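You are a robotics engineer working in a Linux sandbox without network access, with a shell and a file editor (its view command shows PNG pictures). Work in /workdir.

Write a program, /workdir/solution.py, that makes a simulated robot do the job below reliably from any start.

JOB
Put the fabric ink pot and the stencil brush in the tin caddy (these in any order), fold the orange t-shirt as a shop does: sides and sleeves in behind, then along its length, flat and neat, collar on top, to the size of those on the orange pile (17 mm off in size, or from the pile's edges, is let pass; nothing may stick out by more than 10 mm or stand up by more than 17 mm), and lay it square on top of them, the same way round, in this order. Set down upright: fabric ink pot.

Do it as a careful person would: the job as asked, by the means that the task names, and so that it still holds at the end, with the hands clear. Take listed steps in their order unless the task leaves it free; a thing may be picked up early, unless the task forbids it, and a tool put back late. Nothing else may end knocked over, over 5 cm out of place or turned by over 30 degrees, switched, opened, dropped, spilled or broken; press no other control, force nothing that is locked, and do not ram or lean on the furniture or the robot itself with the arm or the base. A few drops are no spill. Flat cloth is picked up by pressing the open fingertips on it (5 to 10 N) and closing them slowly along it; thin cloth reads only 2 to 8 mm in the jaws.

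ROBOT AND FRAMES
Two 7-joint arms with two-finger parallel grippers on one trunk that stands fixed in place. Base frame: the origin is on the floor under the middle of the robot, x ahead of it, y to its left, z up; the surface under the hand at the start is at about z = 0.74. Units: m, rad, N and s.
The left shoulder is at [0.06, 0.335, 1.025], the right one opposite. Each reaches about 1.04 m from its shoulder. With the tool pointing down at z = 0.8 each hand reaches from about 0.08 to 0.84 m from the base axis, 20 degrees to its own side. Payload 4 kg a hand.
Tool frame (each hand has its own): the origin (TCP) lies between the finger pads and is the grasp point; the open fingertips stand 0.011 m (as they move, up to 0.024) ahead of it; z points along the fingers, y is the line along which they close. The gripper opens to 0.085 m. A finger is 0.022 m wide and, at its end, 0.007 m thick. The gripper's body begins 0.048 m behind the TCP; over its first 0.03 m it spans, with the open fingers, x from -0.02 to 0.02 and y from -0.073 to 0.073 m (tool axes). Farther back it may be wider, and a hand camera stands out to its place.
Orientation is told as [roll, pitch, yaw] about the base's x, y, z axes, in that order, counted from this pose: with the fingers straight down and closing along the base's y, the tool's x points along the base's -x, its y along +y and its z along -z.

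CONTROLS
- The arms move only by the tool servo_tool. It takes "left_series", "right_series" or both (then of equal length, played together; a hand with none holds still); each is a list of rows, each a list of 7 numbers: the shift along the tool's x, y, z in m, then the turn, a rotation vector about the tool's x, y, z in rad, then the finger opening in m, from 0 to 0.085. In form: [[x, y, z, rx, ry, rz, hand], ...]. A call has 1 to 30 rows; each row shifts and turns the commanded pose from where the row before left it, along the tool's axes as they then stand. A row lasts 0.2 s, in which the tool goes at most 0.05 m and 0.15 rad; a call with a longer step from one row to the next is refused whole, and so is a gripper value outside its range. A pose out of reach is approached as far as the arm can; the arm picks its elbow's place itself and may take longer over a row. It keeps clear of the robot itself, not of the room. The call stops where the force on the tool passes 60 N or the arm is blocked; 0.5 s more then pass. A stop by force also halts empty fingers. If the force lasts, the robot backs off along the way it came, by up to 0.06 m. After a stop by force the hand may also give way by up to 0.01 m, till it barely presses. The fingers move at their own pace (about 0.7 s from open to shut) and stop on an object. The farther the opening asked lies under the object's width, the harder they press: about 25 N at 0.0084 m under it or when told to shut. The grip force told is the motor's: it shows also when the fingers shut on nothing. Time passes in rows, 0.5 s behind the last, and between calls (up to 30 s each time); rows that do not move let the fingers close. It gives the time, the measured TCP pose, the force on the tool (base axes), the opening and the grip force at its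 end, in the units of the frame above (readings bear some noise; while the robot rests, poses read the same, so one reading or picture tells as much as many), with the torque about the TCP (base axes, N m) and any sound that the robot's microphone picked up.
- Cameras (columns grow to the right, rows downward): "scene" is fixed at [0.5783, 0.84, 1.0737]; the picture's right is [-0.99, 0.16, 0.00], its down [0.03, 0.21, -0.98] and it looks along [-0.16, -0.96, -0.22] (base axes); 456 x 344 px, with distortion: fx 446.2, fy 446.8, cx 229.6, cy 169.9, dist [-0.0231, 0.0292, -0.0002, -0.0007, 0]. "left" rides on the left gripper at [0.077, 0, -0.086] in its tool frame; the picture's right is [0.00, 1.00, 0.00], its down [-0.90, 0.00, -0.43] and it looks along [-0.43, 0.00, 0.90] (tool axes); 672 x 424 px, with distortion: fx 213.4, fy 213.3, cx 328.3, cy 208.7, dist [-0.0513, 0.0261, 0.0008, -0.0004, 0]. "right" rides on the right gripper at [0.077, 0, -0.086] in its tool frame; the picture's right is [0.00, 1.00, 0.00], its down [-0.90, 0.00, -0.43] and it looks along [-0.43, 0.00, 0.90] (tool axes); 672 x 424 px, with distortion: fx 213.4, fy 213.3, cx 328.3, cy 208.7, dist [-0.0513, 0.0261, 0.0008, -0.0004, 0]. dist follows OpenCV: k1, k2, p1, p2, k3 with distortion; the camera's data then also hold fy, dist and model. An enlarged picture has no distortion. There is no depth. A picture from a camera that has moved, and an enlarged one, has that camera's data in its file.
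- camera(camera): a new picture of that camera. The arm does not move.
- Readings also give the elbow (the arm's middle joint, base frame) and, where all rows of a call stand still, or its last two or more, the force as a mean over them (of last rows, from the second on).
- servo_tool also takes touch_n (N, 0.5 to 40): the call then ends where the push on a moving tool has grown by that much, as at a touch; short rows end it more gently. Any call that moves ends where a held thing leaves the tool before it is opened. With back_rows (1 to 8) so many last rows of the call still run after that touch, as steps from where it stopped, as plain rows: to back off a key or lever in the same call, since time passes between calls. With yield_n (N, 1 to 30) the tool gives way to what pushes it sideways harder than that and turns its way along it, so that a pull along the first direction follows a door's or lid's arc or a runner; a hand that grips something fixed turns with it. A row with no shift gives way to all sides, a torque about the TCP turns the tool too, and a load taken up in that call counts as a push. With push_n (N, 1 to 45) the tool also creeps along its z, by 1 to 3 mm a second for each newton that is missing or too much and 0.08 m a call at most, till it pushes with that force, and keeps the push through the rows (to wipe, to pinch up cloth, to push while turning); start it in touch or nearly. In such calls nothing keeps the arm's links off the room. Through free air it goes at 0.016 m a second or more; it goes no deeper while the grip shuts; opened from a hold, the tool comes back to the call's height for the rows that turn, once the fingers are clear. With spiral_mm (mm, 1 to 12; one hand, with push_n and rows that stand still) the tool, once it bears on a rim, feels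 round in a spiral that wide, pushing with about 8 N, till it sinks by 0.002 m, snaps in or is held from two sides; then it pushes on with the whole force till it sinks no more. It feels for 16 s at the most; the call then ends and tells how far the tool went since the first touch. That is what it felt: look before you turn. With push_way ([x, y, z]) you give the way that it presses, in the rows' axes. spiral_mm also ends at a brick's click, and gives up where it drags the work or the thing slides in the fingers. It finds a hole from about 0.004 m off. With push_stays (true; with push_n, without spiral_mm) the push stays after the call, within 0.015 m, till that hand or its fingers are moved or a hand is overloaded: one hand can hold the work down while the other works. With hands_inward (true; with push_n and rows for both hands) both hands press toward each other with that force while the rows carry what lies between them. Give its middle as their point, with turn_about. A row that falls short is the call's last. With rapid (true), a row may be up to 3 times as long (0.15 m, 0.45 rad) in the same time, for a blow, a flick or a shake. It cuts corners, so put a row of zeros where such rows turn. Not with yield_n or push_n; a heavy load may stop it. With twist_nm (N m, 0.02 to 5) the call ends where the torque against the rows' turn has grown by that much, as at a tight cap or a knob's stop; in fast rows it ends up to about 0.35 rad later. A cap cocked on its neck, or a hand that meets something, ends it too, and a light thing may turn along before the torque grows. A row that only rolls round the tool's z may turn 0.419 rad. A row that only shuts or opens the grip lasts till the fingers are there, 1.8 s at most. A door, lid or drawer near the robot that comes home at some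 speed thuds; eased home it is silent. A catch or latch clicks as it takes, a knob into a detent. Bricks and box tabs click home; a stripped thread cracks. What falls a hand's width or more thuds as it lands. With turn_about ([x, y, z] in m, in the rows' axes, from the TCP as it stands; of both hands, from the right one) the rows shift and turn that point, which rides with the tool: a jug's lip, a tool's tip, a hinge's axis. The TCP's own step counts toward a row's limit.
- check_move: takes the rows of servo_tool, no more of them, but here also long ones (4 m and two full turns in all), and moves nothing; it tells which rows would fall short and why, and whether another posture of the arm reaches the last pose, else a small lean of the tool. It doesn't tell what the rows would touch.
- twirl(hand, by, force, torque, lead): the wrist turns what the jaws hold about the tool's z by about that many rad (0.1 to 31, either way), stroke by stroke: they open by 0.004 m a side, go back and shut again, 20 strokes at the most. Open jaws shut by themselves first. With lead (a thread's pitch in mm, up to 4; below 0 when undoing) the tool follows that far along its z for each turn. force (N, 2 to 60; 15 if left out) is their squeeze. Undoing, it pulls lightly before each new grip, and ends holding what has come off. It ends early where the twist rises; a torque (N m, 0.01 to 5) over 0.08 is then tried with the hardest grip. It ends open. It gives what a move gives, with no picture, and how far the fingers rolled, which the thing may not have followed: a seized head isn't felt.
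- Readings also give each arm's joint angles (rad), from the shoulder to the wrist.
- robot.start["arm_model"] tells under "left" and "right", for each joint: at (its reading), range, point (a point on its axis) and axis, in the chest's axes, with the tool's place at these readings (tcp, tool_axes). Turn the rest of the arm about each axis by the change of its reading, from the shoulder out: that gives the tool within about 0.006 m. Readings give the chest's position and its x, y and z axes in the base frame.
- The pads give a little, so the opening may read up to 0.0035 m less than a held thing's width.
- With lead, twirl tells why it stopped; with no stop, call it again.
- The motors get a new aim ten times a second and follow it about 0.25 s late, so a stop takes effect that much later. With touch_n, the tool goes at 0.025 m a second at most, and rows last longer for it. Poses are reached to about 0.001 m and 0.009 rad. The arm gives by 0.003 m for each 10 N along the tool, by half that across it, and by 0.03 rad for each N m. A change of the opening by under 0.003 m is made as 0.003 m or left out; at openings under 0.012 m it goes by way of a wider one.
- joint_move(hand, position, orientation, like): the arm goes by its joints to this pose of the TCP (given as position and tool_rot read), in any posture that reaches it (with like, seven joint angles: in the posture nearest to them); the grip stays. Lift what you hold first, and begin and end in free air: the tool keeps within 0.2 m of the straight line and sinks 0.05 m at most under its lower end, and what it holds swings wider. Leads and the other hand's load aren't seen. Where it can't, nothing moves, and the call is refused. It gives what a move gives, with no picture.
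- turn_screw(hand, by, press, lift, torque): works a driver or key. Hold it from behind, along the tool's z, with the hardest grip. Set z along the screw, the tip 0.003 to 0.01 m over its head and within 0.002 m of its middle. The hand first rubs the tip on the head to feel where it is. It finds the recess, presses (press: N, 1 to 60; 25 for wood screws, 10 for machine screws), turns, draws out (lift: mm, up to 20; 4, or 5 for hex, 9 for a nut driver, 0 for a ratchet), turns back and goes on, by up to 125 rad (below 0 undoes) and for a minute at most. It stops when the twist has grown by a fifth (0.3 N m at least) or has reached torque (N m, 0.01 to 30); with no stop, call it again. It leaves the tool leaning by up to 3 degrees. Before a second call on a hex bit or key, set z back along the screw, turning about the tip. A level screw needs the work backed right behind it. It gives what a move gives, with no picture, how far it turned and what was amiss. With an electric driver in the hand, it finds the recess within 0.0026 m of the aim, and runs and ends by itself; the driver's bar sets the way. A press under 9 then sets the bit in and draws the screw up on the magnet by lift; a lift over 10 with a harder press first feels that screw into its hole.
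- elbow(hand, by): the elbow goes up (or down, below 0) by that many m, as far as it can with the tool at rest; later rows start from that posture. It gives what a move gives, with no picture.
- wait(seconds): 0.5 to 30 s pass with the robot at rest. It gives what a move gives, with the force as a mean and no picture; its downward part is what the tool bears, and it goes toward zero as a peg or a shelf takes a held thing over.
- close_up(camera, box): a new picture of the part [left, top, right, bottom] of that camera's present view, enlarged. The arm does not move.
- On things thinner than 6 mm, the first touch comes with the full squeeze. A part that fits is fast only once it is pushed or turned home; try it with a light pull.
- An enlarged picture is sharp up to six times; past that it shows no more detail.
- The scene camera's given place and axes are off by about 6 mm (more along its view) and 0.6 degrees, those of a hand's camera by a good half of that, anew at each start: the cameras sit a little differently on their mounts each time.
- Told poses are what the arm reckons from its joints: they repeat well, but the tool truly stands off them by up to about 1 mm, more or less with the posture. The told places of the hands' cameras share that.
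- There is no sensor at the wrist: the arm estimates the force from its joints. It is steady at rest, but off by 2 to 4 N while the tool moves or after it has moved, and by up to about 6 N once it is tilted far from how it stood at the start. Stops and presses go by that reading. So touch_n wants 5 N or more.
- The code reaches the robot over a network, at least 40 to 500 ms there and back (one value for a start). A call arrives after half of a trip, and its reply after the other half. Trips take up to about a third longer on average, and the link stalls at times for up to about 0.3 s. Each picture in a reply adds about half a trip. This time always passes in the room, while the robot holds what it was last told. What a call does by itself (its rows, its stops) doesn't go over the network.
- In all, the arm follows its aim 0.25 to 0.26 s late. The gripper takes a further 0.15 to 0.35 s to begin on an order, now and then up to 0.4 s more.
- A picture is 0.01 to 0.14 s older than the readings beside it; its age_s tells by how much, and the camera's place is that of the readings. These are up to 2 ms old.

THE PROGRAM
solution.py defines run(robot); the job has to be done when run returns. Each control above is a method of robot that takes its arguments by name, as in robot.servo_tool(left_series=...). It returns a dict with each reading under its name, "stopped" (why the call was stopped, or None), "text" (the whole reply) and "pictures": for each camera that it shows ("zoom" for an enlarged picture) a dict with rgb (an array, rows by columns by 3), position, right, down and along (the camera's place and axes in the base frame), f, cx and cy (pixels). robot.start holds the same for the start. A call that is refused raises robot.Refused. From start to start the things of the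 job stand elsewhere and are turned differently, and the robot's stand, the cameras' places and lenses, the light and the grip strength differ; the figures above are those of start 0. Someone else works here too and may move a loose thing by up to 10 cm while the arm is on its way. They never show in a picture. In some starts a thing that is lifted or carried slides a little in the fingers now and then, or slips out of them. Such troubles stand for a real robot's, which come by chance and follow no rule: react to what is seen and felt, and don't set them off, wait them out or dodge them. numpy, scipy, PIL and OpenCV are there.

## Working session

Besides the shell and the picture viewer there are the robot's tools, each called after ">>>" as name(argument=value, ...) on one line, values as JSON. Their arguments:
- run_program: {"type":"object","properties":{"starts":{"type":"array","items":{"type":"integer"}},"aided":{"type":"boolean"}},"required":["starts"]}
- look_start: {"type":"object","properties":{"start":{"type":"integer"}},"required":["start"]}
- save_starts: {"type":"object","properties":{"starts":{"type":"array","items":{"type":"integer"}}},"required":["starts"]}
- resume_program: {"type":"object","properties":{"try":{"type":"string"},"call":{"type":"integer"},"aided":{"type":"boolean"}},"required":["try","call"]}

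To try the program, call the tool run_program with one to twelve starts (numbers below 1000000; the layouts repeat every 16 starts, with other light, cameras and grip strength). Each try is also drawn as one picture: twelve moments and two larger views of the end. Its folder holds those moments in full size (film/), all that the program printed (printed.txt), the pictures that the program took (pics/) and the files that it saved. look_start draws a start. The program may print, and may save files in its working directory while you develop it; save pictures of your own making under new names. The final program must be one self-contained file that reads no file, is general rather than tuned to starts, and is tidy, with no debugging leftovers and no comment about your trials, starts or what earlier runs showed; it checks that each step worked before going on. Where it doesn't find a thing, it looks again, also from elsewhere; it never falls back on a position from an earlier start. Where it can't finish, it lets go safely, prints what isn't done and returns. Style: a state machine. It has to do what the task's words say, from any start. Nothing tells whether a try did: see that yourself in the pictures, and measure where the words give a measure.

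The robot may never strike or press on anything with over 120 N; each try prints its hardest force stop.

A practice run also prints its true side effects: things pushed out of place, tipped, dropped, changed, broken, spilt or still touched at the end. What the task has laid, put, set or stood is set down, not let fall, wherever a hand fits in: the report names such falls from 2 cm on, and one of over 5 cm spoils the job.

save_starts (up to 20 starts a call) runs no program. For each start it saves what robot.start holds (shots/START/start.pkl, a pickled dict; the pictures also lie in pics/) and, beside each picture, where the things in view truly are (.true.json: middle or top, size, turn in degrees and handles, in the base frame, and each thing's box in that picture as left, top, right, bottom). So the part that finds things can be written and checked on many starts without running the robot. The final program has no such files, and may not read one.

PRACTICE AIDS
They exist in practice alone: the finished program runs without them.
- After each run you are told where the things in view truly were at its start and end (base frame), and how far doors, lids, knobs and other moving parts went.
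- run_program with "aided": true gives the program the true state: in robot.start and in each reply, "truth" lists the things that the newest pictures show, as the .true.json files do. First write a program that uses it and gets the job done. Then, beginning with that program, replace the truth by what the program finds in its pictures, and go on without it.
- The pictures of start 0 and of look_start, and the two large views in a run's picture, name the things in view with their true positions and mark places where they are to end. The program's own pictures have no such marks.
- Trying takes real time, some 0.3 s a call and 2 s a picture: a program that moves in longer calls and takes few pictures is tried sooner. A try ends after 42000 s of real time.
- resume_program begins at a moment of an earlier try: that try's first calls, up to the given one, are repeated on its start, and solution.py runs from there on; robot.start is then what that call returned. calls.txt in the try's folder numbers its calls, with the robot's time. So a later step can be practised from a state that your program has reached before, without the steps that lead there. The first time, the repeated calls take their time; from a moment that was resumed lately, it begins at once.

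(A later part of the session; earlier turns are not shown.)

```bash
cd /workdir && cat src/p5_job.py
```

```text
# ---------------------------------------------------------------- the job

OUTLOOKS = (                     # where the two cameras look to take in the whole table
    {"left": (0.655, 0.22), "right": (0.655, -0.17)},
    {"left": (0.62, 0.32), "right": (0.70, -0.1)},
    {"left": (0.70, 0.14), "right": (0.62, -0.26)},
)
RESTS = {"left": Aim(np.array([0.53, 0.48, TABLE_Z + 0.3]), hand_axes(), OPEN),
         "right": Aim(np.array([0.6, -0.37, TABLE_Z + 0.38]), hand_axes(), OPEN)}

TRIES_PER_THING = 8
LOW_CARRY = 0.02                 # how high things are carried over the table
HIGH_CARRY = 0.051               # and over the caddy's rim
PILE_NAP = 0.006                 # a folded shirt bears this much above the level of its print

SIDE_PINCH = 0.04                # jaw opening that gathers the shirt's front and back
SIDE_PINCH_READS = 0.0026        # what the jaws read at least when they have both
MIDDLE_PINCH = 0.06              # the same for these and the folded-in sides under them
MIDDLE_PINCH_READS = 0.0048
HEM_INSET = 0.025                # from the hem to the one pinch of a side fold
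COLLAR_INSET = 0.04              # from the collar's tips to the other
BEND_TAKES = 0.022               # of the shirt's length, where it is folded across
FIRST_FOLD = (0.004, -0.006)     # beyond half the pile's width, at the hem and at the collar
STRIP = (0.005, -0.01)           # the same for the whole width: the shoulders roll out while it hangs
SQUEEZE = 0.03                   # how far each hand comes in while the folded shirt hangs
SPREAD = {"left": 0.064, "right": -0.064}


class Grip(NamedTuple):
    """How a hand takes a pot or brush; it leans about the line along which its jaws close."""
    hand: str
    turn: float
    lean: float

    def aim(self, thing, back=0.0, lift=0.0, opening=None):
        axes = hand_axes(self.turn, self.lean)
        point = thing.point(thing.kind.hold)
        if not thing.upright:
            point = tips_at(np.r_[point[:2], TABLE_Z + 0.003], axes).position
        return {self.hand: Aim(point + lift * UP - back * axes[:, 2], axes, opening)}

    def carried(self, thing, place):
        """The grip and the thing, once the thing is at a frame's place and the hand turned as the frame."""
        frame = replace(place, yaw=thing.frame.yaw + place.yaw - self.turn)
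        return self._replace(turn=place.yaw), replace(thing, frame=frame)


def side_hold(frame, half, u, v, z, turn, tilt=0.0, leans=(0.0, 0.0), opening=None, **more):
    """Both hands on a line along the shirt, `half` from its middle, the left at the collar's end."""
    yaw = frame.yaw + turn
    centre, along = frame.point(u, v, TABLE_Z + z), half * heading(yaw)
    return {"left": tips_at(centre + along, hand_axes(yaw, leans[0], tilt, flipped=True), opening),
            "right": tips_at(centre - along, hand_axes(yaw, leans[1], tilt), opening), **more}


def middle_hold(frame, spread, z, tilt=0.0, squeeze=0.0, leans=(40.0, 12.0), opening=None, **more):
    """Both hands on a line across the shirt (the frame's v); `squeeze`, 0 to 1, brings them together.

    Both lean to the left, the left one more, to clear each other and what stands right of the pile.
    """
    spread = {"left": spread["left"] - SQUEEZE * squeeze, "right": spread["right"] + SQUEEZE * squeeze}
    rise = {"left": 0.002 * squeeze, "right": 0.0}
    return {**{hand: tips_at(frame.point(v=spread[hand], z=z + rise[hand]), hand_axes(frame.yaw - 90, lean, tilt), opening)
               for hand, lean in zip(HANDS, leans)}, **more}


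class Job:
    """Each state is a method that does one step, checks it and returns the next state."""

    def __init__(self, robot):
        self.arms = Arms(robot)
        self.to_fetch = [POT, BRUSH]
        self.to_do = ["fold the t-shirt", "lay it square on the pile"]
        self.tries = self.more_lean = 0
        self.shirt_at = self.shirt = self.pile = self.caddy = None
        self.thing = self.grip = self.floor = self.sag = None
        self.laid_at = self.fold_line = self.crease = self.spread = self.target = None

    def run(self):
        state = self.survey
        while state:
            try:
                state = state()
            except Trouble as trouble:
                state = self.recover(state, trouble)
        left = [f"put the {kind.name} in the caddy" for kind in self.to_fetch] + self.to_do
        print("Not done: " + "; ".join(left) + "." if left else "The job is done.")

    def recover(self, state, trouble):
        """Lets go safely. A pot or brush is then looked for anew; other trouble ends the job."""
        print(f"{state.__name__}: {trouble}")
        try:
            self.let_go()
        except Trouble as further:
            print(f"let_go: {further}")
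            return None
        return self.locate if self.pile and self.to_fetch and self.tries < TRIES_PER_THING else None

    def let_go(self):
        """Lowers what is held until it is borne, opens, and lifts the hands that are low."""
        arms = self.arms
        arms.call("wait", seconds=1.0)
        holding = [hand for hand in HANDS if arms.holds(hand)]
        if holding:
            drop = min(arms.aim(hand).position[2] for hand in holding) - TABLE_Z - TIP_AHEAD
            arms.feel({hand: Aim(arms.aim(hand).position - drop * UP) for hand in holding}, force=7)
        low = [hand for hand in HANDS if arms.aim(hand).position[2] < TABLE_Z + 0.14]
        if low or holding:
            self.open_and_withdraw(set(low + holding))

    def open_and_withdraw(self, hands):
        arms = self.arms
        arms.move({hand: Aim(opening=min(OPEN, max(arms.asked[hand], arms.width(hand) + 0.012))) for hand in hands})
        arms.move({hand: Aim(arms.aim(hand).position - 0.11 * arms.aim(hand).axes[:, 2]) for hand in hands}, step=0.025)

    # -- looking

    def outlook(self, places):
        for hand in sorted(HANDS, key=lambda hand: self.arms.aim(hand).position[2]):
            self.arms.swing(hand, camera_over(places[hand], 0.53, lean=12))
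        return [self.arms.look(hand) for hand in HANDS]

    def cloth_from_above(self, point, z=CLOTH_Z, **camera):
        """The outline of the cloth at a point; if it is not all seen, it is looked at from elsewhere."""
        for shift in (0.0, 0.025, -0.025):
            self.arms.move({"right": camera_over(point[:2] + [shift, -abs(shift)], **camera)})
            outline = self.arms.look("right").cloth_at(point, z)
            if outline is not None:
                return outline
        raise Trouble("the cloth is not wholly in view")

    def survey(self):
        """Finds the shirt, the pile and the caddy, and trues the cameras on the shirt."""
        arms = self.arms
        for places in OUTLOOKS:
            views = self.outlook(places)
            patches = [convex(outline) for outline, _ in views[1].cloth_outlines(CLOTH_Z) if area(outline) > 0.015]
            self.caddy = find_caddy(views[1], Frame(*places["right"]), 0.35)
            if len(patches) >= 2 and self.caddy:
                break
        else:
            raise Trouble("the t-shirt, the pile and the caddy are not all found")
        self.shirt_at, pile_at = ((patch.min(0) + patch.max(0)) / 2 for patch in patches[:2])

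        arms.swing("left", RESTS["left"])
        arms.move({"right": camera_over(self.shirt_at - [0.1, 0.05], 0.34, turn=-80)})
        views.append(arms.look("right"))
        arms.move(*({"right": camera_over(self.shirt_at - [0.08, 0], 0.34, turn)} for turn in (0, 90)))
        views.append(arms.look("right"))
        arms.mounts, disagreement = fit_mounts(views, patches[0])
        if disagreement > 0.0015:
            raise Trouble("the cameras' pictures do not agree")

        arms.swing("right", camera_over(pile_at + [0, 0.16], 0.38))
        aside = arms.look("right")
        arms.move({"right": camera_over(pile_at, 0.38)})
        level = height_of_cloth(arms.look("right"), aside, patches[1])
        outline = self.cloth_from_above(pile_at, level - 0.004, height=0.38)
        self.pile = measure_stack(outline, 0.0, level + PILE_NAP)
        return self.locate

    # -- the pot and the brush

    def in_caddy(self, thing):
        return self.caddy.distance(thing.point()) < -CADDY_WALL - 0.008 and (thing.upright or thing.kind is not POT)

    def locate(self):
        kind = self.to_fetch[0]
        self.tries += 1
        for places in OUTLOOKS:
            self.thing = find_thing(kind, self.outlook(places), self.shirt_at, 0.55)
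            if self.thing:
                return self.next_thing if self.in_caddy(self.thing) else self.approach
        raise Trouble(f"the {kind.name} is not found")

    def choose_grip(self):
        """The right hand, which reaches the caddy, if it reaches the thing too; else the left."""
        thing = self.thing
        if thing.kind is POT and not thing.upright:
            raise Trouble("the pot lies on its side")
        for hand in reversed(HANDS):
            facing = azimuth(thing.point() - self.arms.shoulder(hand))
            if not thing.upright:
                choices = [(wrap(thing.frame.yaw - facing, 180) + facing, 15)]
            elif self.pile.distance(thing.point()) < 0.1:
                choices = [(self.pile.frame.yaw + 90, 15)]
            else:
                choices = [(facing, lean) for lean in (15, 30, 40)]
            for grip in (Grip(hand, *choice) for choice in choices):
                if all(self.arms.reaches(hand, grip.aim(thing, back, lift)[hand]) for back, lift in ((0.14, 0), (0, 0.03))):
                    return grip
        raise Trouble(f"the {thing.kind.name} is out of reach")

    def approach(self):
        """Comes near in two steps and looks at each, as the thing may have been moved."""
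        arms, kind = self.arms, self.thing.kind
        for _ in range(4):
            self.grip = self.choose_grip()
            idle = next(hand for hand in HANDS if hand != self.grip.hand)
            arms.swing(idle, RESTS[idle], elbow_out=-5)
            arms.swing(self.grip.hand, self.grip.aim(self.thing, 0.14)[self.grip.hand], -20 if idle == "left" else 0)
            for back in (0.12, 0.06):
                arms.move(self.grip.aim(self.thing, back, opening=2 * kind.radius + 0.027))
                seen = find_thing(kind, [arms.look(self.grip.hand)], self.thing.point(), 0.13, self.thing.upright)
                if seen is None:
                    raise Trouble(f"the {kind.name} is not where it was")
                shift = np.linalg.norm(seen.point(kind.hold) - self.thing.point(kind.hold))
                turn = 0.0 if seen.upright else wrap(seen.frame.yaw - self.thing.frame.yaw, 180)
                self.thing, self.grip = seen, self.grip._replace(turn=self.grip.turn + turn)
                if shift > 0.02 or abs(turn) > 20:
                    break
            else:
                return self.take
            arms.move({self.grip.hand: Aim(arms.aim(self.grip.hand).position + (0.14 - back) * UP)})
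        raise Trouble(f"the {kind.name} does not stay in one place")

    def take(self):
        arms, hand, kind = self.arms, self.grip.hand, self.thing.kind
        arms.move(self.grip.aim(self.thing, back=0.055))
        if arms.feel(self.grip.aim(self.thing), force=10) > 0.008:
            raise Trouble(f"something is in the way at the {kind.name}")
        arms.move({**self.grip.aim(self.thing)}, jaws(2 * kind.radius - 0.012, [hand], rows=3))
        if abs(arms.width(hand) - 2 * kind.radius) > 0.007:
            raise Trouble(f"the jaws have not closed on the {kind.name}")
        self.sag = 0.0
        return self.carry_to_caddy if hand == "right" else self.carry_across

    def carry(self, place, *lifts):
        """Takes the thing straight to a place, low unless the pile or the caddy is in the way."""
        way = np.linspace(self.thing.point(), place.point(), 20)
        room = min(panel.distance(point) for panel in (self.pile, self.caddy) for point in way)
        lift = LOW_CARRY if room > self.thing.kind.radius + 0.008 else HIGH_CARRY
        start = self.grip.aim(self.thing, lift=lift + self.sag)
        self.grip, self.thing = self.grip.carried(self.thing, place)
        self.arms.move(start, *(self.grip.aim(self.thing, lift=height + self.sag) for height in (lift, *lifts)), step=0.03)
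        if not self.arms.holds(self.grip.hand):
            raise Trouble(f"the {self.thing.kind.name} has slipped from the hand")

    def carry_across(self):
        """Brings the thing to the bare table beside the pile, where the right hand reaches it."""
        self.carry(self.pile.frame.moved(-0.02, self.pile.width / 2 + 0.049, turn=-25))
        self.floor = TABLE_Z
        return self.set_down

    def carry_to_caddy(self):
        """Looks at the caddy and the held thing from beside it; what has slid far is set down and taken anew."""
        beside = self.pile.frame.local(self.caddy.frame.point())[0] - 0.055, self.pile.width / 2 + 0.06
        self.carry(self.pile.frame.moved(*beside), HIGH_CARRY)
        view = self.arms.look("right")
        self.caddy = find_caddy(view, self.caddy.frame, 0.11) or self.caddy
        if self.thing.upright:
            held = replace(self.thing, frame=replace(self.thing.frame, yaw=self.grip.turn), floor=TABLE_Z + HIGH_CARRY)
            self.sag = max(0.0, sag_of(held, view) - 0.004)
            if self.sag > 0.011:
                return self.carry_across
        if self.thing.kind is POT:
            place = self.caddy.frame.moved(0.018, -0.034)
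        elif self.thing.upright:
            place = self.caddy.frame.moved(0.022, 0.036)
        else:
            place = self.caddy.frame.moved(0.0, 0.031, turn=38)
        self.carry(place)
        self.floor = CADDY_FLOOR_Z
        return self.set_down

    def set_down(self):
        """Lowers the thing until it is borne and lets go of it; not if it is borne too high up."""
        below = self.grip.aim(self.thing, lift=self.floor - TABLE_Z - 0.005)
        if all(self.arms.feel(below, force) > 0.018 + self.sag for force in (6, 9)):
            if self.floor == TABLE_Z:
                raise Trouble("something is in the way on the table")
            return self.carry_across
        self.open_and_withdraw([self.grip.hand])
        return self.check_caddy if self.floor > TABLE_Z else self.locate

    def check_caddy(self):
        self.arms.move({"right": camera_over(self.caddy.frame.point(), 0.3)})
        view = self.arms.look("right")
        seen = find_thing(self.thing.kind, [view], self.thing.point(), 0.04, self.thing.upright)
        return self.next_thing if seen and self.in_caddy(seen) else self.locate

    def next_thing(self):
        self.to_fetch.pop(0)
        self.tries = 0
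        return self.locate if self.to_fetch else self.pinch_first_side

    # -- the shirt

    def pinch(self, hold, height, opening, reads, force):
        """Presses the open fingertips on the cloth and shuts them, again where they catch too little.

        `hold` gives the station of both hands for a height over the table.
        """
        arms, hands = self.arms, HANDS
        for wider in (0.0, 0.006, 0.012):
            def only(z, **more):
                return {**{hand: hold(z)[hand]._replace(opening=opening + wider) for hand in hands}, **more}

            arms.move(only(height + 0.04), only(height, step=0.02))
            arms.press(jaws(opening + wider, hands, rows=2), jaws(0.0, hands, rows=3), force=force)
            hands = [hand for hand in hands if arms.width(hand) < reads]
            if not hands:
                return
            arms.press(jaws(opening + wider, hands, rows=4), force=force)      # smooths out what was gathered
        raise Trouble("the fingers do not catch all the layers of the cloth")

    def check_held(self):
        if not all(self.arms.holds(hand) for hand in HANDS):
            raise Trouble("the cloth has slipped from a hand")

    def side_hold(self, frame, *station, **more):
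        return side_hold(frame, (self.shirt.length - HEM_INSET - COLLAR_INSET) / 2, *station, **more)

    def slant(self, offsets):
        """The angle of a line with these offsets at the hem and at the collar."""
        return np.degrees((offsets[1] - offsets[0]) / self.shirt.length)

    def pinch_first_side(self):
        """Pinches the line of the left fold at the hem and at the shoulder."""
        arms = self.arms
        arms.swing("left", RESTS["left"])
        point, camera = self.shirt_at - [0, 0.06], {"height": 0.55, "lean": 15}
        arms.swing("right", camera_over(point, **camera))
        self.shirt = measure_shirt(self.cloth_from_above(point, **camera))
        if self.shirt is None or abs(wrap(self.shirt.frame.yaw - self.pile.frame.yaw)) > 30:
            raise Trouble("the t-shirt does not lie open with its collar away from the robot")
        self.fold_line = self.shirt.frame.moved((HEM_INSET - COLLAR_INSET) / 2, self.pile.width / 2 + np.mean(FIRST_FOLD),
                                                self.slant(FIRST_FOLD))

        def hold(z):
            return self.side_hold(self.fold_line, 0, 0, z, 0, leans=(25 + self.more_lean, 10 + self.more_lean))

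        while self.more_lean < 10 and not arms.reaches("left", hold(0.11)["left"]):
            self.more_lean += 5
        arms.swing("right", RESTS["right"])
        arms.swing("left", hold(0.11)["left"], elbow_out=30)
        arms.swing("right", hold(0.11)["right"], elbow_out=5)
        self.pinch(hold, 0.007, SIDE_PINCH, SIDE_PINCH_READS, force=7)
        return self.fold_first_side

    def fold_first_side(self):
        """Hangs the shirt from that line, turns it crosswise and lays it face up on its folded-in side."""
        hem = self.shirt.foot

        def hold(u, v, z, turn=90, tilt=-10, leans=(10, 0), **more):
            return self.side_hold(hem, u, v, z, turn, tilt, leans, **more)

        rising = [hold(*station, np.add(leans, self.more_lean)) for *station, leans in (
            (0.205, 0.035, 0.14, 12, 0, (25, 10)), (0.195, 0.02, 0.2, 28, -6, (22, 10)),
            (0.185, 0.005, 0.26, 45, -12, (20, 10)), (0.185, 0.0, 0.31, 60, -21, (18, 8)),
            (0.185, -0.005, 0.36, 75, -30, (15, 5)))]
        self.arms.move(*rising, hold(0.265, -0.01, 0.375, tilt=-40), hold(0.42, -0.01, 0.35, tilt=-42), step=0.03)
        self.check_held()
        self.arms.move(*(hold(u, -0.01, z, tilt=tilt) for u, z, tilt in (
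            (0.4, 0.335, -42), (0.26, 0.16, -42), (0.19, 0.1, -42), (0.11, 0.08, -35), (0.05, 0.05, -25), (0.02, 0.017, -10))), step=0.028)
        self.arms.move(jaws(0.022), hold(0.01, -0.01, 0.07, step=0.02), hold(0.08, 0.03, 0.2, tilt=0),
                       {"left": hold(0.08, 0.16, 0.26, tilt=0, opening=OPEN)["left"]})
        self.laid_at = hem.moved(0.105, -0.01, turn=90)
        return self.pinch_second_side

    def pinch_second_side(self):
        """Pinches the line that lies the pile's width beyond the first fold."""
        outline = self.cloth_from_above(self.laid_at.point(v=-0.06), height=0.47, lean=12)
        offset, slope = side_line(outline, self.laid_at, 1, (-0.18, 0.16))
        edge = self.laid_at.moved(v=offset, turn=np.degrees(slope))
        u, v = edge.local(outline).T
        hem = np.median(u[(u < -0.1) & (v < -0.02) & (v > -self.pile.width)])
        if abs(slope) > 0.1 or v.max() > 0.02 or abs(u.max() - hem - self.shirt.length) > 0.03:
            raise Trouble("the first side is not folded in neatly")
        self.fold_line = edge.moved(hem + (self.shirt.length + HEM_INSET - COLLAR_INSET) / 2,
                                    0.001 - self.pile.width - np.mean(STRIP), -self.slant(STRIP))

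        def hold(z):
            return self.side_hold(self.fold_line, 0, 0, z, 0)

        self.arms.move({"right": hold(0.2)["right"]}, hold(0.12))
        self.pinch(hold, 0.007, SIDE_PINCH, SIDE_PINCH_READS, force=7)
        return self.fold_second_side

    def fold_second_side(self):
        """Lifts that line until the side hangs free, and lays it back with the side drawn under."""
        def hold(v, z, tilt=0, u=0, **more):
            return self.side_hold(self.fold_line, u, v, z, 0, tilt, **more)

        self.arms.move(hold(0.05, 0.11), hold(0.13, 0.16), hold(0.18, 0.165), hold(0.165, 0.15),
                       hold(0.04, 0.045, 10), hold(0.005, 0.017, 12), step=0.023)
        self.check_held()
        self.arms.move(jaws(0.022), hold(-0.005, 0.07, 12, step=0.02), hold(0.09, 0.2, u=0.04),
                       {"left": hold(0.11, 0.26, u=0.17, opening=OPEN)["left"]})
        self.laid_at = self.fold_line.moved(v=self.pile.width / 2)
        return self.pinch_middle

    def pinch_middle(self):
        """Pinches all the layers of the strip on the line where it is to be folded across."""
        arms = self.arms
        strip = measure_strip(self.cloth_from_above(self.laid_at.point(), CLOTH_Z + 0.005, height=0.34), self.laid_at.yaw)
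        if abs(strip.width - self.pile.width - np.mean(STRIP)) > 0.02 or abs(strip.length - self.shirt.length) > 0.03:
            raise Trouble("the sides are not folded in neatly")
        self.crease = strip.foot.moved(u=self.shirt.length - self.pile.length - BEND_TAKES)

        def hold(z):
            return middle_hold(self.crease, SPREAD, TABLE_Z + z)

        left = arms.aim("left")
        arms.move({"left": Aim(axes=about("z", 90) @ left.axes), "right": Aim(self.crease.point(-0.18, -0.06, TABLE_Z + 0.22))})
        for hand, aside, elbow_out in (("left", 0.07, 25), ("right", -0.18, 15)):
            aim = hold(0.14)[hand]
            arms.swing(hand, aim._replace(position=aim.position + aside * heading(self.crease.yaw)), elbow_out)
        arms.move({**jaws(MIDDLE_PINCH, rows=4)}, hold(0.11))
        self.pinch(hold, 0.011, MIDDLE_PINCH, MIDDLE_PINCH_READS, force=8)
        self.spread = SPREAD
        return self.hang_over_pile

    def hang_over_pile(self):
        """Lifts the strip, so that its halves hang back to back, and turns it collar side away."""
        start, end = self.crease, self.pile.frame.moved(u=0.12)
        turn = wrap(end.yaw - start.yaw)
        stations = []
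        for x_share, y_share, turned, height, tilt, squeeze in (
                (0.0, 0.0, 0.06, 0.12, 0, 0.2), (0.0, 0.0, 0.22, 0.18, 2, 0.6), (0.0, 0.03, 0.4, 0.235, 5, 1.0),
                (0.08, 0.05, 0.61, 0.27, 10, 1.0), (0.2, 0.21, 0.82, 0.29, 15, 1.0), (0.52, 0.56, 1.0, 0.295, 22, 1.0)):
            frame = Frame(start.x + x_share * (end.x - start.x), start.y + y_share * (end.y - start.y), start.yaw + turned * turn)
            leans = (40 + 8 * min(1.0, 1.5 * squeeze), 12 - 9 * squeeze)
            stations.append(middle_hold(frame, self.spread, TABLE_Z + height, tilt, squeeze, leans))
        self.target = self.pile.frame
        self.arms.move(*stations, self.over_pile(0.12, 0.248, 32, 1.0, (48, 3)))
        self.check_held()
        return self.lay_on_pile

    def over_pile(self, u, height, tilt, squeeze=0.0, leans=(43, 12), **more):
        return middle_hold(self.target.moved(u=u), self.spread, self.pile.top + height, tilt, squeeze, leans, **more)

    def lay_on_pile(self):
        """Lets the open end down at the pile's far end and draws the fold to its near end."""
        fold = 0.0165 - self.pile.length / 2
        self.arms.move(self.over_pile(0.12, 0.218, 32, 1.0, (48, 3)), self.over_pile(0.064, 0.163, 24, 0.8, (46, 5)),
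                       self.over_pile(fold + 0.025, 0.043, 17, 0.1), self.over_pile(fold, 0.02, 15), step=0.028)
        self.check_held()
        return self.release

    def release(self):
        """Lets go, and pats down the fold where it was pinched."""
        fold = 0.0165 - self.pile.length / 2

        def pat(height, **more):
            return self.over_pile(fold + 0.008, height, 10, -0.012 / SQUEEZE, (48, 21), opening=0.02, **more)

        self.arms.move(jaws(0.03), self.over_pile(fold - 0.023, 0.073, 15, step=0.02), pat(0.073), pat(0.023, step=0.02))
        self.arms.press(jaws(0.02, rows=2), force=10)
        self.arms.move(pat(0.08))
        self.to_do.remove("fold the t-shirt")
        return self.inspect

    def inspect(self):
        """With the hands clear, measures the folded shirt against the pile under it."""
        self.arms.move({"left": tips_at(self.pile.frame.point(-0.04, 0.45, TABLE_Z + 0.22), hand_axes(-90, 25), OPEN),
                        "right": camera_over(self.pile.frame.point(), 0.36, turn=-90)})
        outline = self.cloth_from_above(self.pile.frame.point(), self.pile.top + 0.012, height=0.41)
        if max(self.pile.distance(point) for point in convex(outline)) > 0.017:
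            raise Trouble("the t-shirt stands out over the pile")
        self.to_do.remove("lay it square on the pile")
        return None


def run(robot):
    Job(robot).run()
```

```bash
cd /workdir && cat src/p4_arms.py && cat dev/sim.py && cat dev/offline.py && cat dev/hook.py
```

```text
# ---------------------------------------------------------------- the arms

class Aim(NamedTuple):
    """Where a hand is to go; what is None stays as it is."""
    position: np.ndarray = None
    axes: np.ndarray = None
    opening: float = None


def tips_at(point, axes, opening=None):
    """The aim that brings the fingertips to a point; a leaning finger's lower corner to its level."""
    corner = FINGER_HALF_WIDTH * abs(axes[2, 0])
    return Aim(point + corner * UP - TIP_AHEAD * axes[:, 2], axes, opening)


def camera_over(point, height, turn=0.0, lean=5.5):
    """The aim that centres the part of a hand's picture that is clear of the fingers on a point.

    With the usual lean the camera then stands right over the point; with more it stands back.
    """
    axes = hand_axes(turn, lean)
    back = height * (np.tan(np.radians(19.5 + lean)) - np.tan(np.radians(30.5 - lean))) / 2
    camera = np.array([point[0], point[1], TABLE_Z + height]) - back * heading(turn)
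    return Aim(camera - axes @ CAMERA_IN_TOOL, axes, OPEN)


def jaws(opening, hands=HANDS, rows=1):
    return {**{hand: Aim(opening=opening) for hand in hands}, "rows": rows}


class Arms:
    """Moves the hands through stations: dicts of an Aim for each hand, and maybe "step" or "rows"."""

    def __init__(self, robot):
        self.robot = robot
        self.readings = dict(robot.start)
        self.asked = {hand: min(OPEN, robot.start[hand + "_grip_width"]) for hand in HANDS}
        self.mounts = {hand: np.zeros(6) for hand in HANDS}

    def call(self, control, **arguments):
        try:
            reply = getattr(self.robot, control)(**arguments)
        except self.robot.Refused as refusal:
            raise Trouble(f"{control} was refused: {refusal}") from refusal
        self.readings.update(reply)
        return reply

    def aim(self, hand):
        """The hand as it stands."""
        axes = Rotation.from_euler("xyz", self.readings[hand + "_tool_rot"]).as_matrix() @ FINGERS_DOWN
        return Aim(np.array(self.readings[hand + "_position"], float), axes, self.asked[hand])

    def fingertips(self, hand):
        position, axes, _ = self.aim(hand)
        return position + TIP_AHEAD * axes[:, 2]

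    def width(self, hand):
        return self.readings[hand + "_grip_width"]

    def holds(self, hand):
        return self.width(hand) > self.asked[hand] + 0.002

    def look(self, hand):
        picture = self.call("camera", camera=hand)["pictures"][hand]
        return View(hand, picture, self.width(hand), self.mounts[hand])

    def poses_through(self, stations, step):
        """For each row, the aims of the hands that the stations name."""
        now = {hand: self.aim(hand) for hand in HANDS if any(hand in station for station in stations)}
        poses = []
        for station in stations:
            goal = {hand: Aim(*(old if new is None else new for old, new in zip(aim, station.get(hand, Aim()))))
                    for hand, aim in now.items()}
            turns = {hand: Rotation.from_matrix(now[hand].axes.T @ goal[hand].axes).as_rotvec() for hand in now}
            needs = [np.linalg.norm(goal[hand].position - now[hand].position) / station.get("step", step) for hand in now]
            needs += [np.linalg.norm(turn) / station.get("turn", 0.13) for turn in turns.values()]
            count = max(station.get("rows", 1), int(np.ceil(max(needs) - 1e-6)))
            for share in np.arange(1, count + 1) / count:
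                poses.append({hand: Aim(aim.position + share * (goal[hand].position - aim.position),
                                        aim.axes @ Rotation.from_rotvec(share * turns[hand]).as_matrix(),
                                        aim.opening + share * (goal[hand].opening - aim.opening))
                              for hand, aim in now.items()})
            now = goal
        return poses

    def play(self, poses, **options):
        """Sends the poses as rows. Returns why the robot stopped, or None."""
        last = {hand: self.aim(hand) for hand in poses[0]}
        for first in range(0, len(poses), 30):
            series = {hand + "_series": [] for hand in last}
            for pose in poses[first:first + 30]:
                for hand, aim in pose.items():
                    shift = last[hand].axes.T @ (aim.position - last[hand].position)
                    turn = Rotation.from_matrix(last[hand].axes.T @ aim.axes).as_rotvec()
                    self.asked[hand] = float(np.clip(aim.opening, 0.0, OPEN))
                    series[hand + "_series"].append([*shift.tolist(), *turn.tolist(), self.asked[hand]])
                    last[hand] = aim
            stopped = self.call("servo_tool", **series, **options)["stopped"]
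            if stopped:
                return stopped
        return None

    def miss(self, pose):
        return max(np.linalg.norm(self.aim(hand).position - aim.position) for hand, aim in pose.items())

    def move(self, *stations, step=0.04, **options):
        """Goes through the stations and comes to rest at the last."""
        poses = self.poses_through((*stations, {"rows": 2}), step)
        stopped = self.play(poses, **options)
        if stopped or self.miss(poses[-1]) > 0.015:
            raise Trouble(stopped or "a hand did not get where it was sent")

    def feel(self, station, force):
        """Goes slowly toward a station until a hand touches something. Returns the way that is left."""
        poses = self.poses_through([station], 0.005)
        self.play(poses, touch_n=force)
        return self.miss(poses[-1])

    def press(self, *stations, force):
        stopped = self.play(self.poses_through(stations, 0.04), push_n=force)
        if stopped:
            raise Trouble(stopped)

    def forward(self, hand, angles):
        """The TCP, the tool's axes and a point on each joint, at these joint angles."""
        model = self.robot.start["arm_model"][hand]
        axes, shift, joints = np.eye(3), np.array(self.robot.start["chest position"], float), []
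        for angle, at, point, axis in zip(angles, model["at"], np.array(model["point"]), np.array(model["axis"])):
            joints.append(axes @ point + shift)
            turn = cv2.Rodrigues(axis * (angle - at))[0]
            shift, axes = shift + axes @ (point - turn @ point), axes @ turn
        return axes @ model["tcp"] + shift, axes @ np.array(model["tool_axes"]).T, np.array(joints)

    def shoulder(self, hand):
        return self.forward(hand, self.readings[hand + "_joint angles"])[2][1]

    def reaches(self, hand, aim):
        """Whether the wrist can stand where this aim needs it with the elbow still bent."""
        tcp, _, joints = self.forward(hand, self.readings[hand + "_joint angles"])
        shoulder, elbow, wrist = joints[[1, 3, 5]]
        needed = aim.position - np.linalg.norm(tcp - wrist) * aim.axes[:, 2]
        return np.linalg.norm(needed - shoulder) < np.linalg.norm(elbow - shoulder) + np.linalg.norm(wrist - elbow) - 0.03

    def swing(self, hand, aim, elbow_out=0.0):
        """Goes to an aim by the joints, in the elbow-up posture, swivelled outward by `elbow_out`."""
        if self.miss({hand: aim}) < 0.002:
            return
        swivel = np.radians(elbow_out if hand == "left" else -elbow_out)

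        def error(angles):
            tcp, axes, joints = self.forward(hand, angles)
            reach = (joints[5] - joints[1]) / np.linalg.norm(joints[5] - joints[1])
            side = np.cross(UP, reach) / np.linalg.norm(np.cross(UP, reach))
            elbow = joints[3] - joints[1]
            return np.r_[tcp - aim.position, 0.3 * cv2.Rodrigues(axes.T @ aim.axes)[0].ravel(),
                         0.1 * (np.arctan2(elbow @ side, elbow @ np.cross(reach, side)) - swivel)]

        limits = [-3, -2.1, -3, 0.05, -3, 0.02, -6], [3, 2.1, 3, 2.5, 3, 2.0, 6]
        like = wrap(least_squares(error, [0, 0.7, 0, 1.4, 0, 1.0, 0], bounds=limits, max_nfev=60).x, 2 * np.pi)
        orientation = Rotation.from_matrix(aim.axes @ FINGERS_DOWN).as_euler("xyz")
        stopped = self.call("joint_move", hand=hand, position=aim.position.tolist(),
                            orientation=orientation.tolist(), like=like.tolist())["stopped"]
        if stopped or self.miss({hand: aim}) > 0.015:
            raise Trouble(stopped or "a hand did not get where it was sent")

# offline servo model: run a program against a fake robot (kinematics only) and report clearances
import numpy as np, cv2, pickle, sys
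from scipy.spatial.transform import Rotation as Rot
R0=np.diag([-1.0,1.0,-1.0])
class Fake:
    class Refused(Exception): pass
    def __init__(s,n=1,verbose=True):
        s.start=pickle.load(open(f'/workdir/shots/{n}/start.pkl','rb')); s.M=s.start['arm_model']; s.C=np.array(s.start['chest position'])
        s.q={h:np.array(s.M[h]['at'],float) for h in s.M}; s.g={h:0.085 for h in s.M}; s.t=0; s.verbose=verbose; s.tag=''
    def fk(s,h,q):
        m=s.M[h]; R=np.eye(3); t=np.zeros(3); pts=[]; ax=[]
        for i in range(7):
            p=np.array(m['point'][i]); pts.append(R@p+t+s.C); ax.append(R@np.array(m['axis'][i]))
            Q=cv2.Rodrigues(np.array(m['axis'][i])*(q[i]-m['at'][i]))[0]
            t=R@(p-Q@p)+t; R=R@Q
        return R@np.array(m['tcp'])+t+s.C, R@np.array(m['tool_axes']).T, np.array(pts), np.array(ax)
    def track(s,h,p,R):
        q=s.q[h].copy(); lo,hi=np.array(s.M[h]['range']).T
        for _ in range(40):
            a,B,P,A=s.fk(h,q); e=np.r_[p-a,0.3*cv2.Rodrigues(R@B.T)[0].ravel()]
            if np.linalg.norm(e)<1e-4: break
            J=np.vstack([np.cross(A,a-P).T,0.3*A.T])
            q=np.clip(q+J.T@np.linalg.solve(J@J.T+1e-4*np.eye(6),e),lo,hi)
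        d=np.abs(q-s.q[h]).max(); s.q[h]=q; return np.linalg.norm(e),d
    def body(s,h):
        a,R,P,_=s.fk(h,s.q[h]); L=np.linspace(0,1,12)[:,None]
        arm=np.vstack([P[1]+L*(P[3]-P[1]),P[3]+L*(P[5]-P[3]),P[5]+L*(a-0.19*R[:,2]-P[5])])
        w=0.04+0.033*s.g[h]/0.085
        B=[(-.055,.04,-.02,.02,-.125,-.083),(0,.095,-.03,.03,-.115,-.083),(0,.085,-.045,.045,-.16,-.145),(-.02,.02,-w,w,-.08,-.02),(-.011,.011,-s.g[h]/2-.007,s.g[h]/2+.007,-.02,.0225),(-.04,.04,-.04,.04,-.19,-.06)]
        G=np.array([[x,y,z] for b in B for x in np.linspace(b[0],b[1],4) for y in np.linspace(b[2],b[3],3) for z in np.linspace(b[4],b[5],3)])
        return arm,G@R.T+a,P
    def stats(s,st):
        from scipy.spatial.distance import cdist
        (a,g,P),(b,k,Q)=s.body('left'),s.body('right')
        v={'arm':cdist(a,b).min(),'armgrip':min(cdist(a,k).min(),cdist(b,g).min()),'grip':cdist(g,k).min(),'wall':min(b[:,1].min()-0.055,k[:,1].min())-(getattr(s,'wall',-0.51)+0.51),
           'column':min(np.linalg.norm(x[6:,:2],axis=1).min() for x in(a,b))}
        for h in s.q:
            lo,hi=np.array(s.M[h]['range']).T; m=np.minimum(s.q[h]-lo,hi-s.q[h]); v[h[0]+'lim']=m.min(); v[h[0]+'q6']=abs(s.q[h][5])
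        for n,x in v.items(): st[n]=min(st.get(n,9),x)
    def reply(s,st=None):
        d={'stopped':None,'text':'','clock':s.t,'pictures':{}}
        for h in s.q:
            a,R,P,_=s.fk(h,s.q[h])
            d.update({h+'_position':a.tolist(),h+'_tool_rot':Rot.from_matrix(R@R0).as_euler('xyz').tolist(),h+'_wrist_force':[0,0,0],h+'_grip_width':max(s.g[h],0.004),h+'_grasp_force':20,h+'_elbow':P[3].tolist(),h+'_joint angles':s.q[h].tolist()})
        if st and s.verbose:
            bad={'arm':0.16,'armgrip':0.085,'grip':0.02,'wall':-0.495,'column':0.15,'llim':0.15,'rlim':0.15,'lq6':0.15,'rq6':0.15}
            w=[f'{k}={v:.3f}' for k,v in st.items() if (v<bad[k] if k in bad else v>{'err':0.001,'step':0.3}[k])]
            if w or s.verbose==2: print(f'  {s.tag[:14]:14s} t={s.t:.0f}',' '.join(w),'| l',np.round(s.q['left'],1),'r',np.round(s.q['right'],1))
        return d
    def servo_tool(s,left_series=None,right_series=None,**k):
        S={h:r for h,r in (('left',left_series),('right',right_series)) if r}; cur={h:s.fk(h,s.q[h])[:2] for h in S}; st={}; err=step=0
        for i in range(len(next(iter(S.values())))):
            for h in S:
                r=S[h][i]; p,R=cur[h]; assert np.linalg.norm(r[:3])<=0.05*(3 if k.get('rapid') else 1) and np.linalg.norm(r[3:6])<=0.15
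                cur[h]=(p+R@r[:3],R@Rot.from_rotvec(r[3:6]).as_matrix()); s.g[h]=r[6]
                e,d=s.track(h,*cur[h]); err=max(err,e); step=max(step,d)
            s.stats(st); s.t+=0.2
        s.t+=0.7; st['err']=err; st['step']=step
        return s.reply(st)
    def joint_move(s,hand,position,orientation,like):
        q0=s.q[hand].copy(); s.q[hand]=np.array(like); e,_=s.track(hand,np.array(position),Rot.from_euler('xyz',orientation).as_matrix()@R0); q1=s.q[hand].copy(); st={}
        for a in np.linspace(0,1,12): s.q[hand]=q0+a*(q1-q0); s.stats(st)
        s.t+=1+np.abs(q1-q0).max()/0.33; st['err']=e
        return s.reply(st)
    def camera(s,camera): return {**s.reply(),'pictures':{camera:s.start['pictures'][camera]}}
    def close_up(s,camera,box): return {**s.reply(),'pictures':{'zoom':s.start['pictures'][camera]}}
    def wait(s,seconds): s.t+=seconds; return s.reply()
def fakebot(G,n=1):
    f=Fake(n)
    class B(G['Bot']):
        def log(s,tag=''): pass
        def truth(s,*a): pass
        def call(s,fn,tag='',**k): f.tag=tag or ''; return super().call(fn,tag,**k)
    return B(f)
# kinematic dry run of the final program with stubbed perception: python3 dev/offline.py 0 5 13 ...
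import sys,json; sys.path.insert(0,'/workdir/dev')
from sim import *
def dry(n,verbose=1,patch=None,extra=''):
    G={'__name__':'__main__'}; exec(open('/workdir/tmp/final.py').read()+extra,G); Frame,Panel,Thing=G['Frame'],G['Panel'],G['Thing']
    T={t['name']+str(t['centre'][2]>0.76 if 'fold' in t['name'] else ''):t for c in('scene','left','right') for t in json.load(open(f'/workdir/shots/{n}/pics/000_{c}.true.json'))['things'] if 'centre' in t}
    px,py,_=T['folded orange t-shirtTrue']['centre']; sx,sy,_=T['orange t-shirt']['centre']; ox,oy=sx-0.646,sy+0.005
    f=Fake(n,verbose); f.wall=-0.51+oy; job=G['Job'](f); A=job.arms
    rect=lambda x0,x1,y0,y1: G['convex'](np.array([[x0,y0],[x1,y0],[x1,y1],[x0,y1]]))
    things={K:Thing(K,Frame(*T[K.name]['centre'][:2],T[K.name]['yaw']),T[K.name]['tilt']<45) for K in(G['POT'],G['BRUSH'])}
    if patch: patch(G,things)
    class V:
        def cloth_outlines(s,z): return [(rect(0.415+ox,0.86+ox,-0.2+oy,0.19+oy),1),(rect(px-.11,px+.11,py-.0925,py+.0925),1)]
        def cloth_at(s,p,z):
            if p[1]<py+0.1: return s.cloth_outlines(z)[1][0]
            return rect(0.427+ox,(0.68 if f.tag=='pinch_second_side' else 0.612)+ox,-0.22+oy+G.get('ROOM',-0.01),0.225+oy+G.get('ROOM',-0.01))
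    A.look=lambda h: V()
    G['find_caddy']=lambda *a: G['replace'](G['CADDY'],frame=Frame(0.735+ox,-0.365+oy)); G['fit_mounts']=lambda *a:({},0); G['height_of_cloth']=lambda *a:0.772
    G['measure_shirt']=lambda o: Panel(Frame(0.6375+ox,-0.005+oy),0.445,0.33)
    G['find_thing']=lambda K,*a: things[K]; G['sag_of']=lambda *a: 0.0
    A.width=lambda h: A.asked[h]+(0.011 if A.asked[h]>0 and job.grip and f.tag in('take','carry_across','carry_to_caddy','set_down') else 0.006 if A.asked[h]==0 else 0)
    st=job.survey; seq=[]
    while st:
        f.tag=st.__name__
        if f.tag=='set_down': things[job.thing.kind]=job.thing
        if f.tag=='take': seq.append(f'{job.grip.hand[0]}{job.grip.turn:.0f}/{job.grip.lean}')
        try: st=st()
        except G['Trouble'] as e: print('TROUBLE',f.tag,e); break
    print('layout',n,'t=%.0f'%f.t,seq)
if __name__=='__main__':
    for n in sys.argv[1:]: dry(int(n))


# ======================= dev hook
import time as _t, pickle as _pk
_T0=_t.time(); _N=[0]; STOP_AT=None; SHOTS=True
def LOG(*a): open('log.txt','a').write(' '.join(map(str,a))+'\n')
np.set_printoptions(precision=4,suppress=True,linewidth=200)
_call=Arms.call
def _logged(s,control,**k):
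    _N[0]+=1
    try: r=_call(s,control,**k)
    except Trouble as e: LOG('   REFUSED',e); raise
    d=s.readings; hs=[h for h in HANDS if h+'_series' in k or k.get('hand')==h]
    LOG(f"  [{_N[0]}] t={d['clock']:.1f} {control} {k.get('camera','')}",{a:k[a] for a in('touch_n','push_n') if a in k} or '',(r.get('stopped') or '')[:100])
    for h in hs: LOG('      ',h[0],np.round(d[h+'_position'],4),'F',d[h+'_wrist_force'],'w',d[h+'_grip_width'],'el',np.round(d[h+'_elbow'],2),'q',np.round(d[h+'_joint angles'],1))
    for l in r['text'].split('\n'):
        if 'reach' in l or 'sound' in l or 'short' in l: LOG('       !!',l[:200])
    return r
Arms.call=_logged
def TRUE(job,name,top=False):
    L=[t for t in job.arms.readings.get('truth') or [] if t['name']==name]
    return L[0] if L else None
def ZOOM(job,lo,hi,cam='scene'):
    p=job.arms.robot.start['pictures'][cam]; d=np.array([[x,y,z] for x in(lo[0],hi[0]) for y in(lo[1],hi[1]) for z in(lo[2],hi[2])])-p['position']; z=d@p['along']
    u=p['f']*(d@p['right'])/z+p['cx']; v=p['f']*(d@p['down'])/z+p['cy']; H,W=p['rgb'].shape[:2]
    job.arms.call('close_up',camera=cam,box=[int(max(0,u.min()-10)),int(max(0,v.min()-10)),int(min(W,u.max()+10)),int(min(H,v.max()+10))])
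def _fmt(x):
    if isinstance(x,Frame): return f'({x.x:.4f},{x.y:.4f},{x.yaw:.1f})'
    if isinstance(x,Panel): return f'{_fmt(x.frame)} {x.length:.4f}x{x.width:.4f} top {x.top:.3f}'
    if isinstance(x,Thing): return f'{x.kind.name} {_fmt(x.frame)} up={x.upright}'
    return str(x)
def _spy(name):
    f=globals()[name]
    def g(*a,**k):
        r=f(*a,**k); LOG('    =',name,_fmt(r)); return r
    globals()[name]=g
for _n in ('measure_shirt','measure_strip','measure_stack','find_caddy','find_thing','sag_of','height_of_cloth','fit_mounts'): _spy(_n)
def SHIRT(job,tag):
    t=TRUE(job,'orange t-shirt')
    if t: LOG('    TRUTH',tag,{k:t[k] for k in('corners','top_z','own_corners','neck') if k in t})
def _wrap(name):
    f=getattr(Job,name)
    def g(s):
        LOG(f'STATE {name} call={_N[0]} real={_t.time()-_T0:.0f}')
        if name==STOP_AT: return None
        _ST[0]=name
        if name=='take':
            t=TRUE(s,s.thing.kind.name); LOG('    TAKE',_fmt(s.thing),s.grip,t and (t['centre'],t['yaw']))
        if SHOTS and name in('lay_on_pile','inspect'):
            c=s.pile.frame.point(z=0.74)
            ZOOM(s,c+([0,-0.1,0.02] if name=='lay_on_pile' else [-0.15,-0.13,0]),c+([0.25,0.1,0.3] if name=='lay_on_pile' else [0.15,0.13,0.11]))
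        r=f(s)
        if name in('pinch_first_side','pinch_second_side','pinch_middle'): LOG('    PINCH',name,s.arms.width('left'),s.arms.width('right'))
        return r
    g.__name__=name; setattr(Job,name,g)
for _n in STATES if 'STATES' in globals() else ('survey locate approach take carry_across carry_to_caddy set_down check_caddy next_thing pinch_first_side fold_first_side pinch_second_side fold_second_side pinch_middle hang_over_pile lay_on_pile release inspect').split(): _wrap(_n)
import os as _os
def TICKET(name):
    for i in range(99):
        try: _os.mkdir(f'/workdir/tmp/tickets/{name}_{i}'); return i
        except FileExistsError: pass
import re as _re
def START(): return int(_re.search(r'start(\d+)',_os.getcwd()).group(1))
def RESUME(robot,run,holding=True):
    s=open(f'/workdir/runs/{run}_start{START()}/log.txt').read(); job=Job(robot)
    a=_re.findall(r'array\(\[(.*?)\]\)',s[s.index('= fit_mounts'):],_re.S)[:2]
    job.arms.mounts=dict(zip(HANDS,[np.array([float(v) for v in x.split(',')]) for x in a]))
    def panel(n):
        v=[float(x) for x in _re.findall(n+r' \((\S+),(\S+),(\S+)\) (\S+)x(\S+) top (\S+)',s)[0]]; return Panel(Frame(*v[:3]),*v[3:])
    job.pile=panel('measure_stack'); job.shirt=panel('measure_shirt'); job.target=job.pile.frame; job.to_fetch=[]
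    if holding: job.arms.asked={h:0.0 for h in HANDS}
    return job
_ST=['']
_cfa=Job.cloth_from_above
def _cfa2(s,*a,**k):
    try: return _cfa(s,*a,**k)
    finally:
        if _ST[0] in('pinch_second_side','pinch_middle','inspect'): SHIRT(s,_ST[0])
Job.cloth_from_above=_cfa2
def STATE(name):
    def d(f): f.__name__=name; setattr(Job,name,f); _wrap(name)
    return d
```

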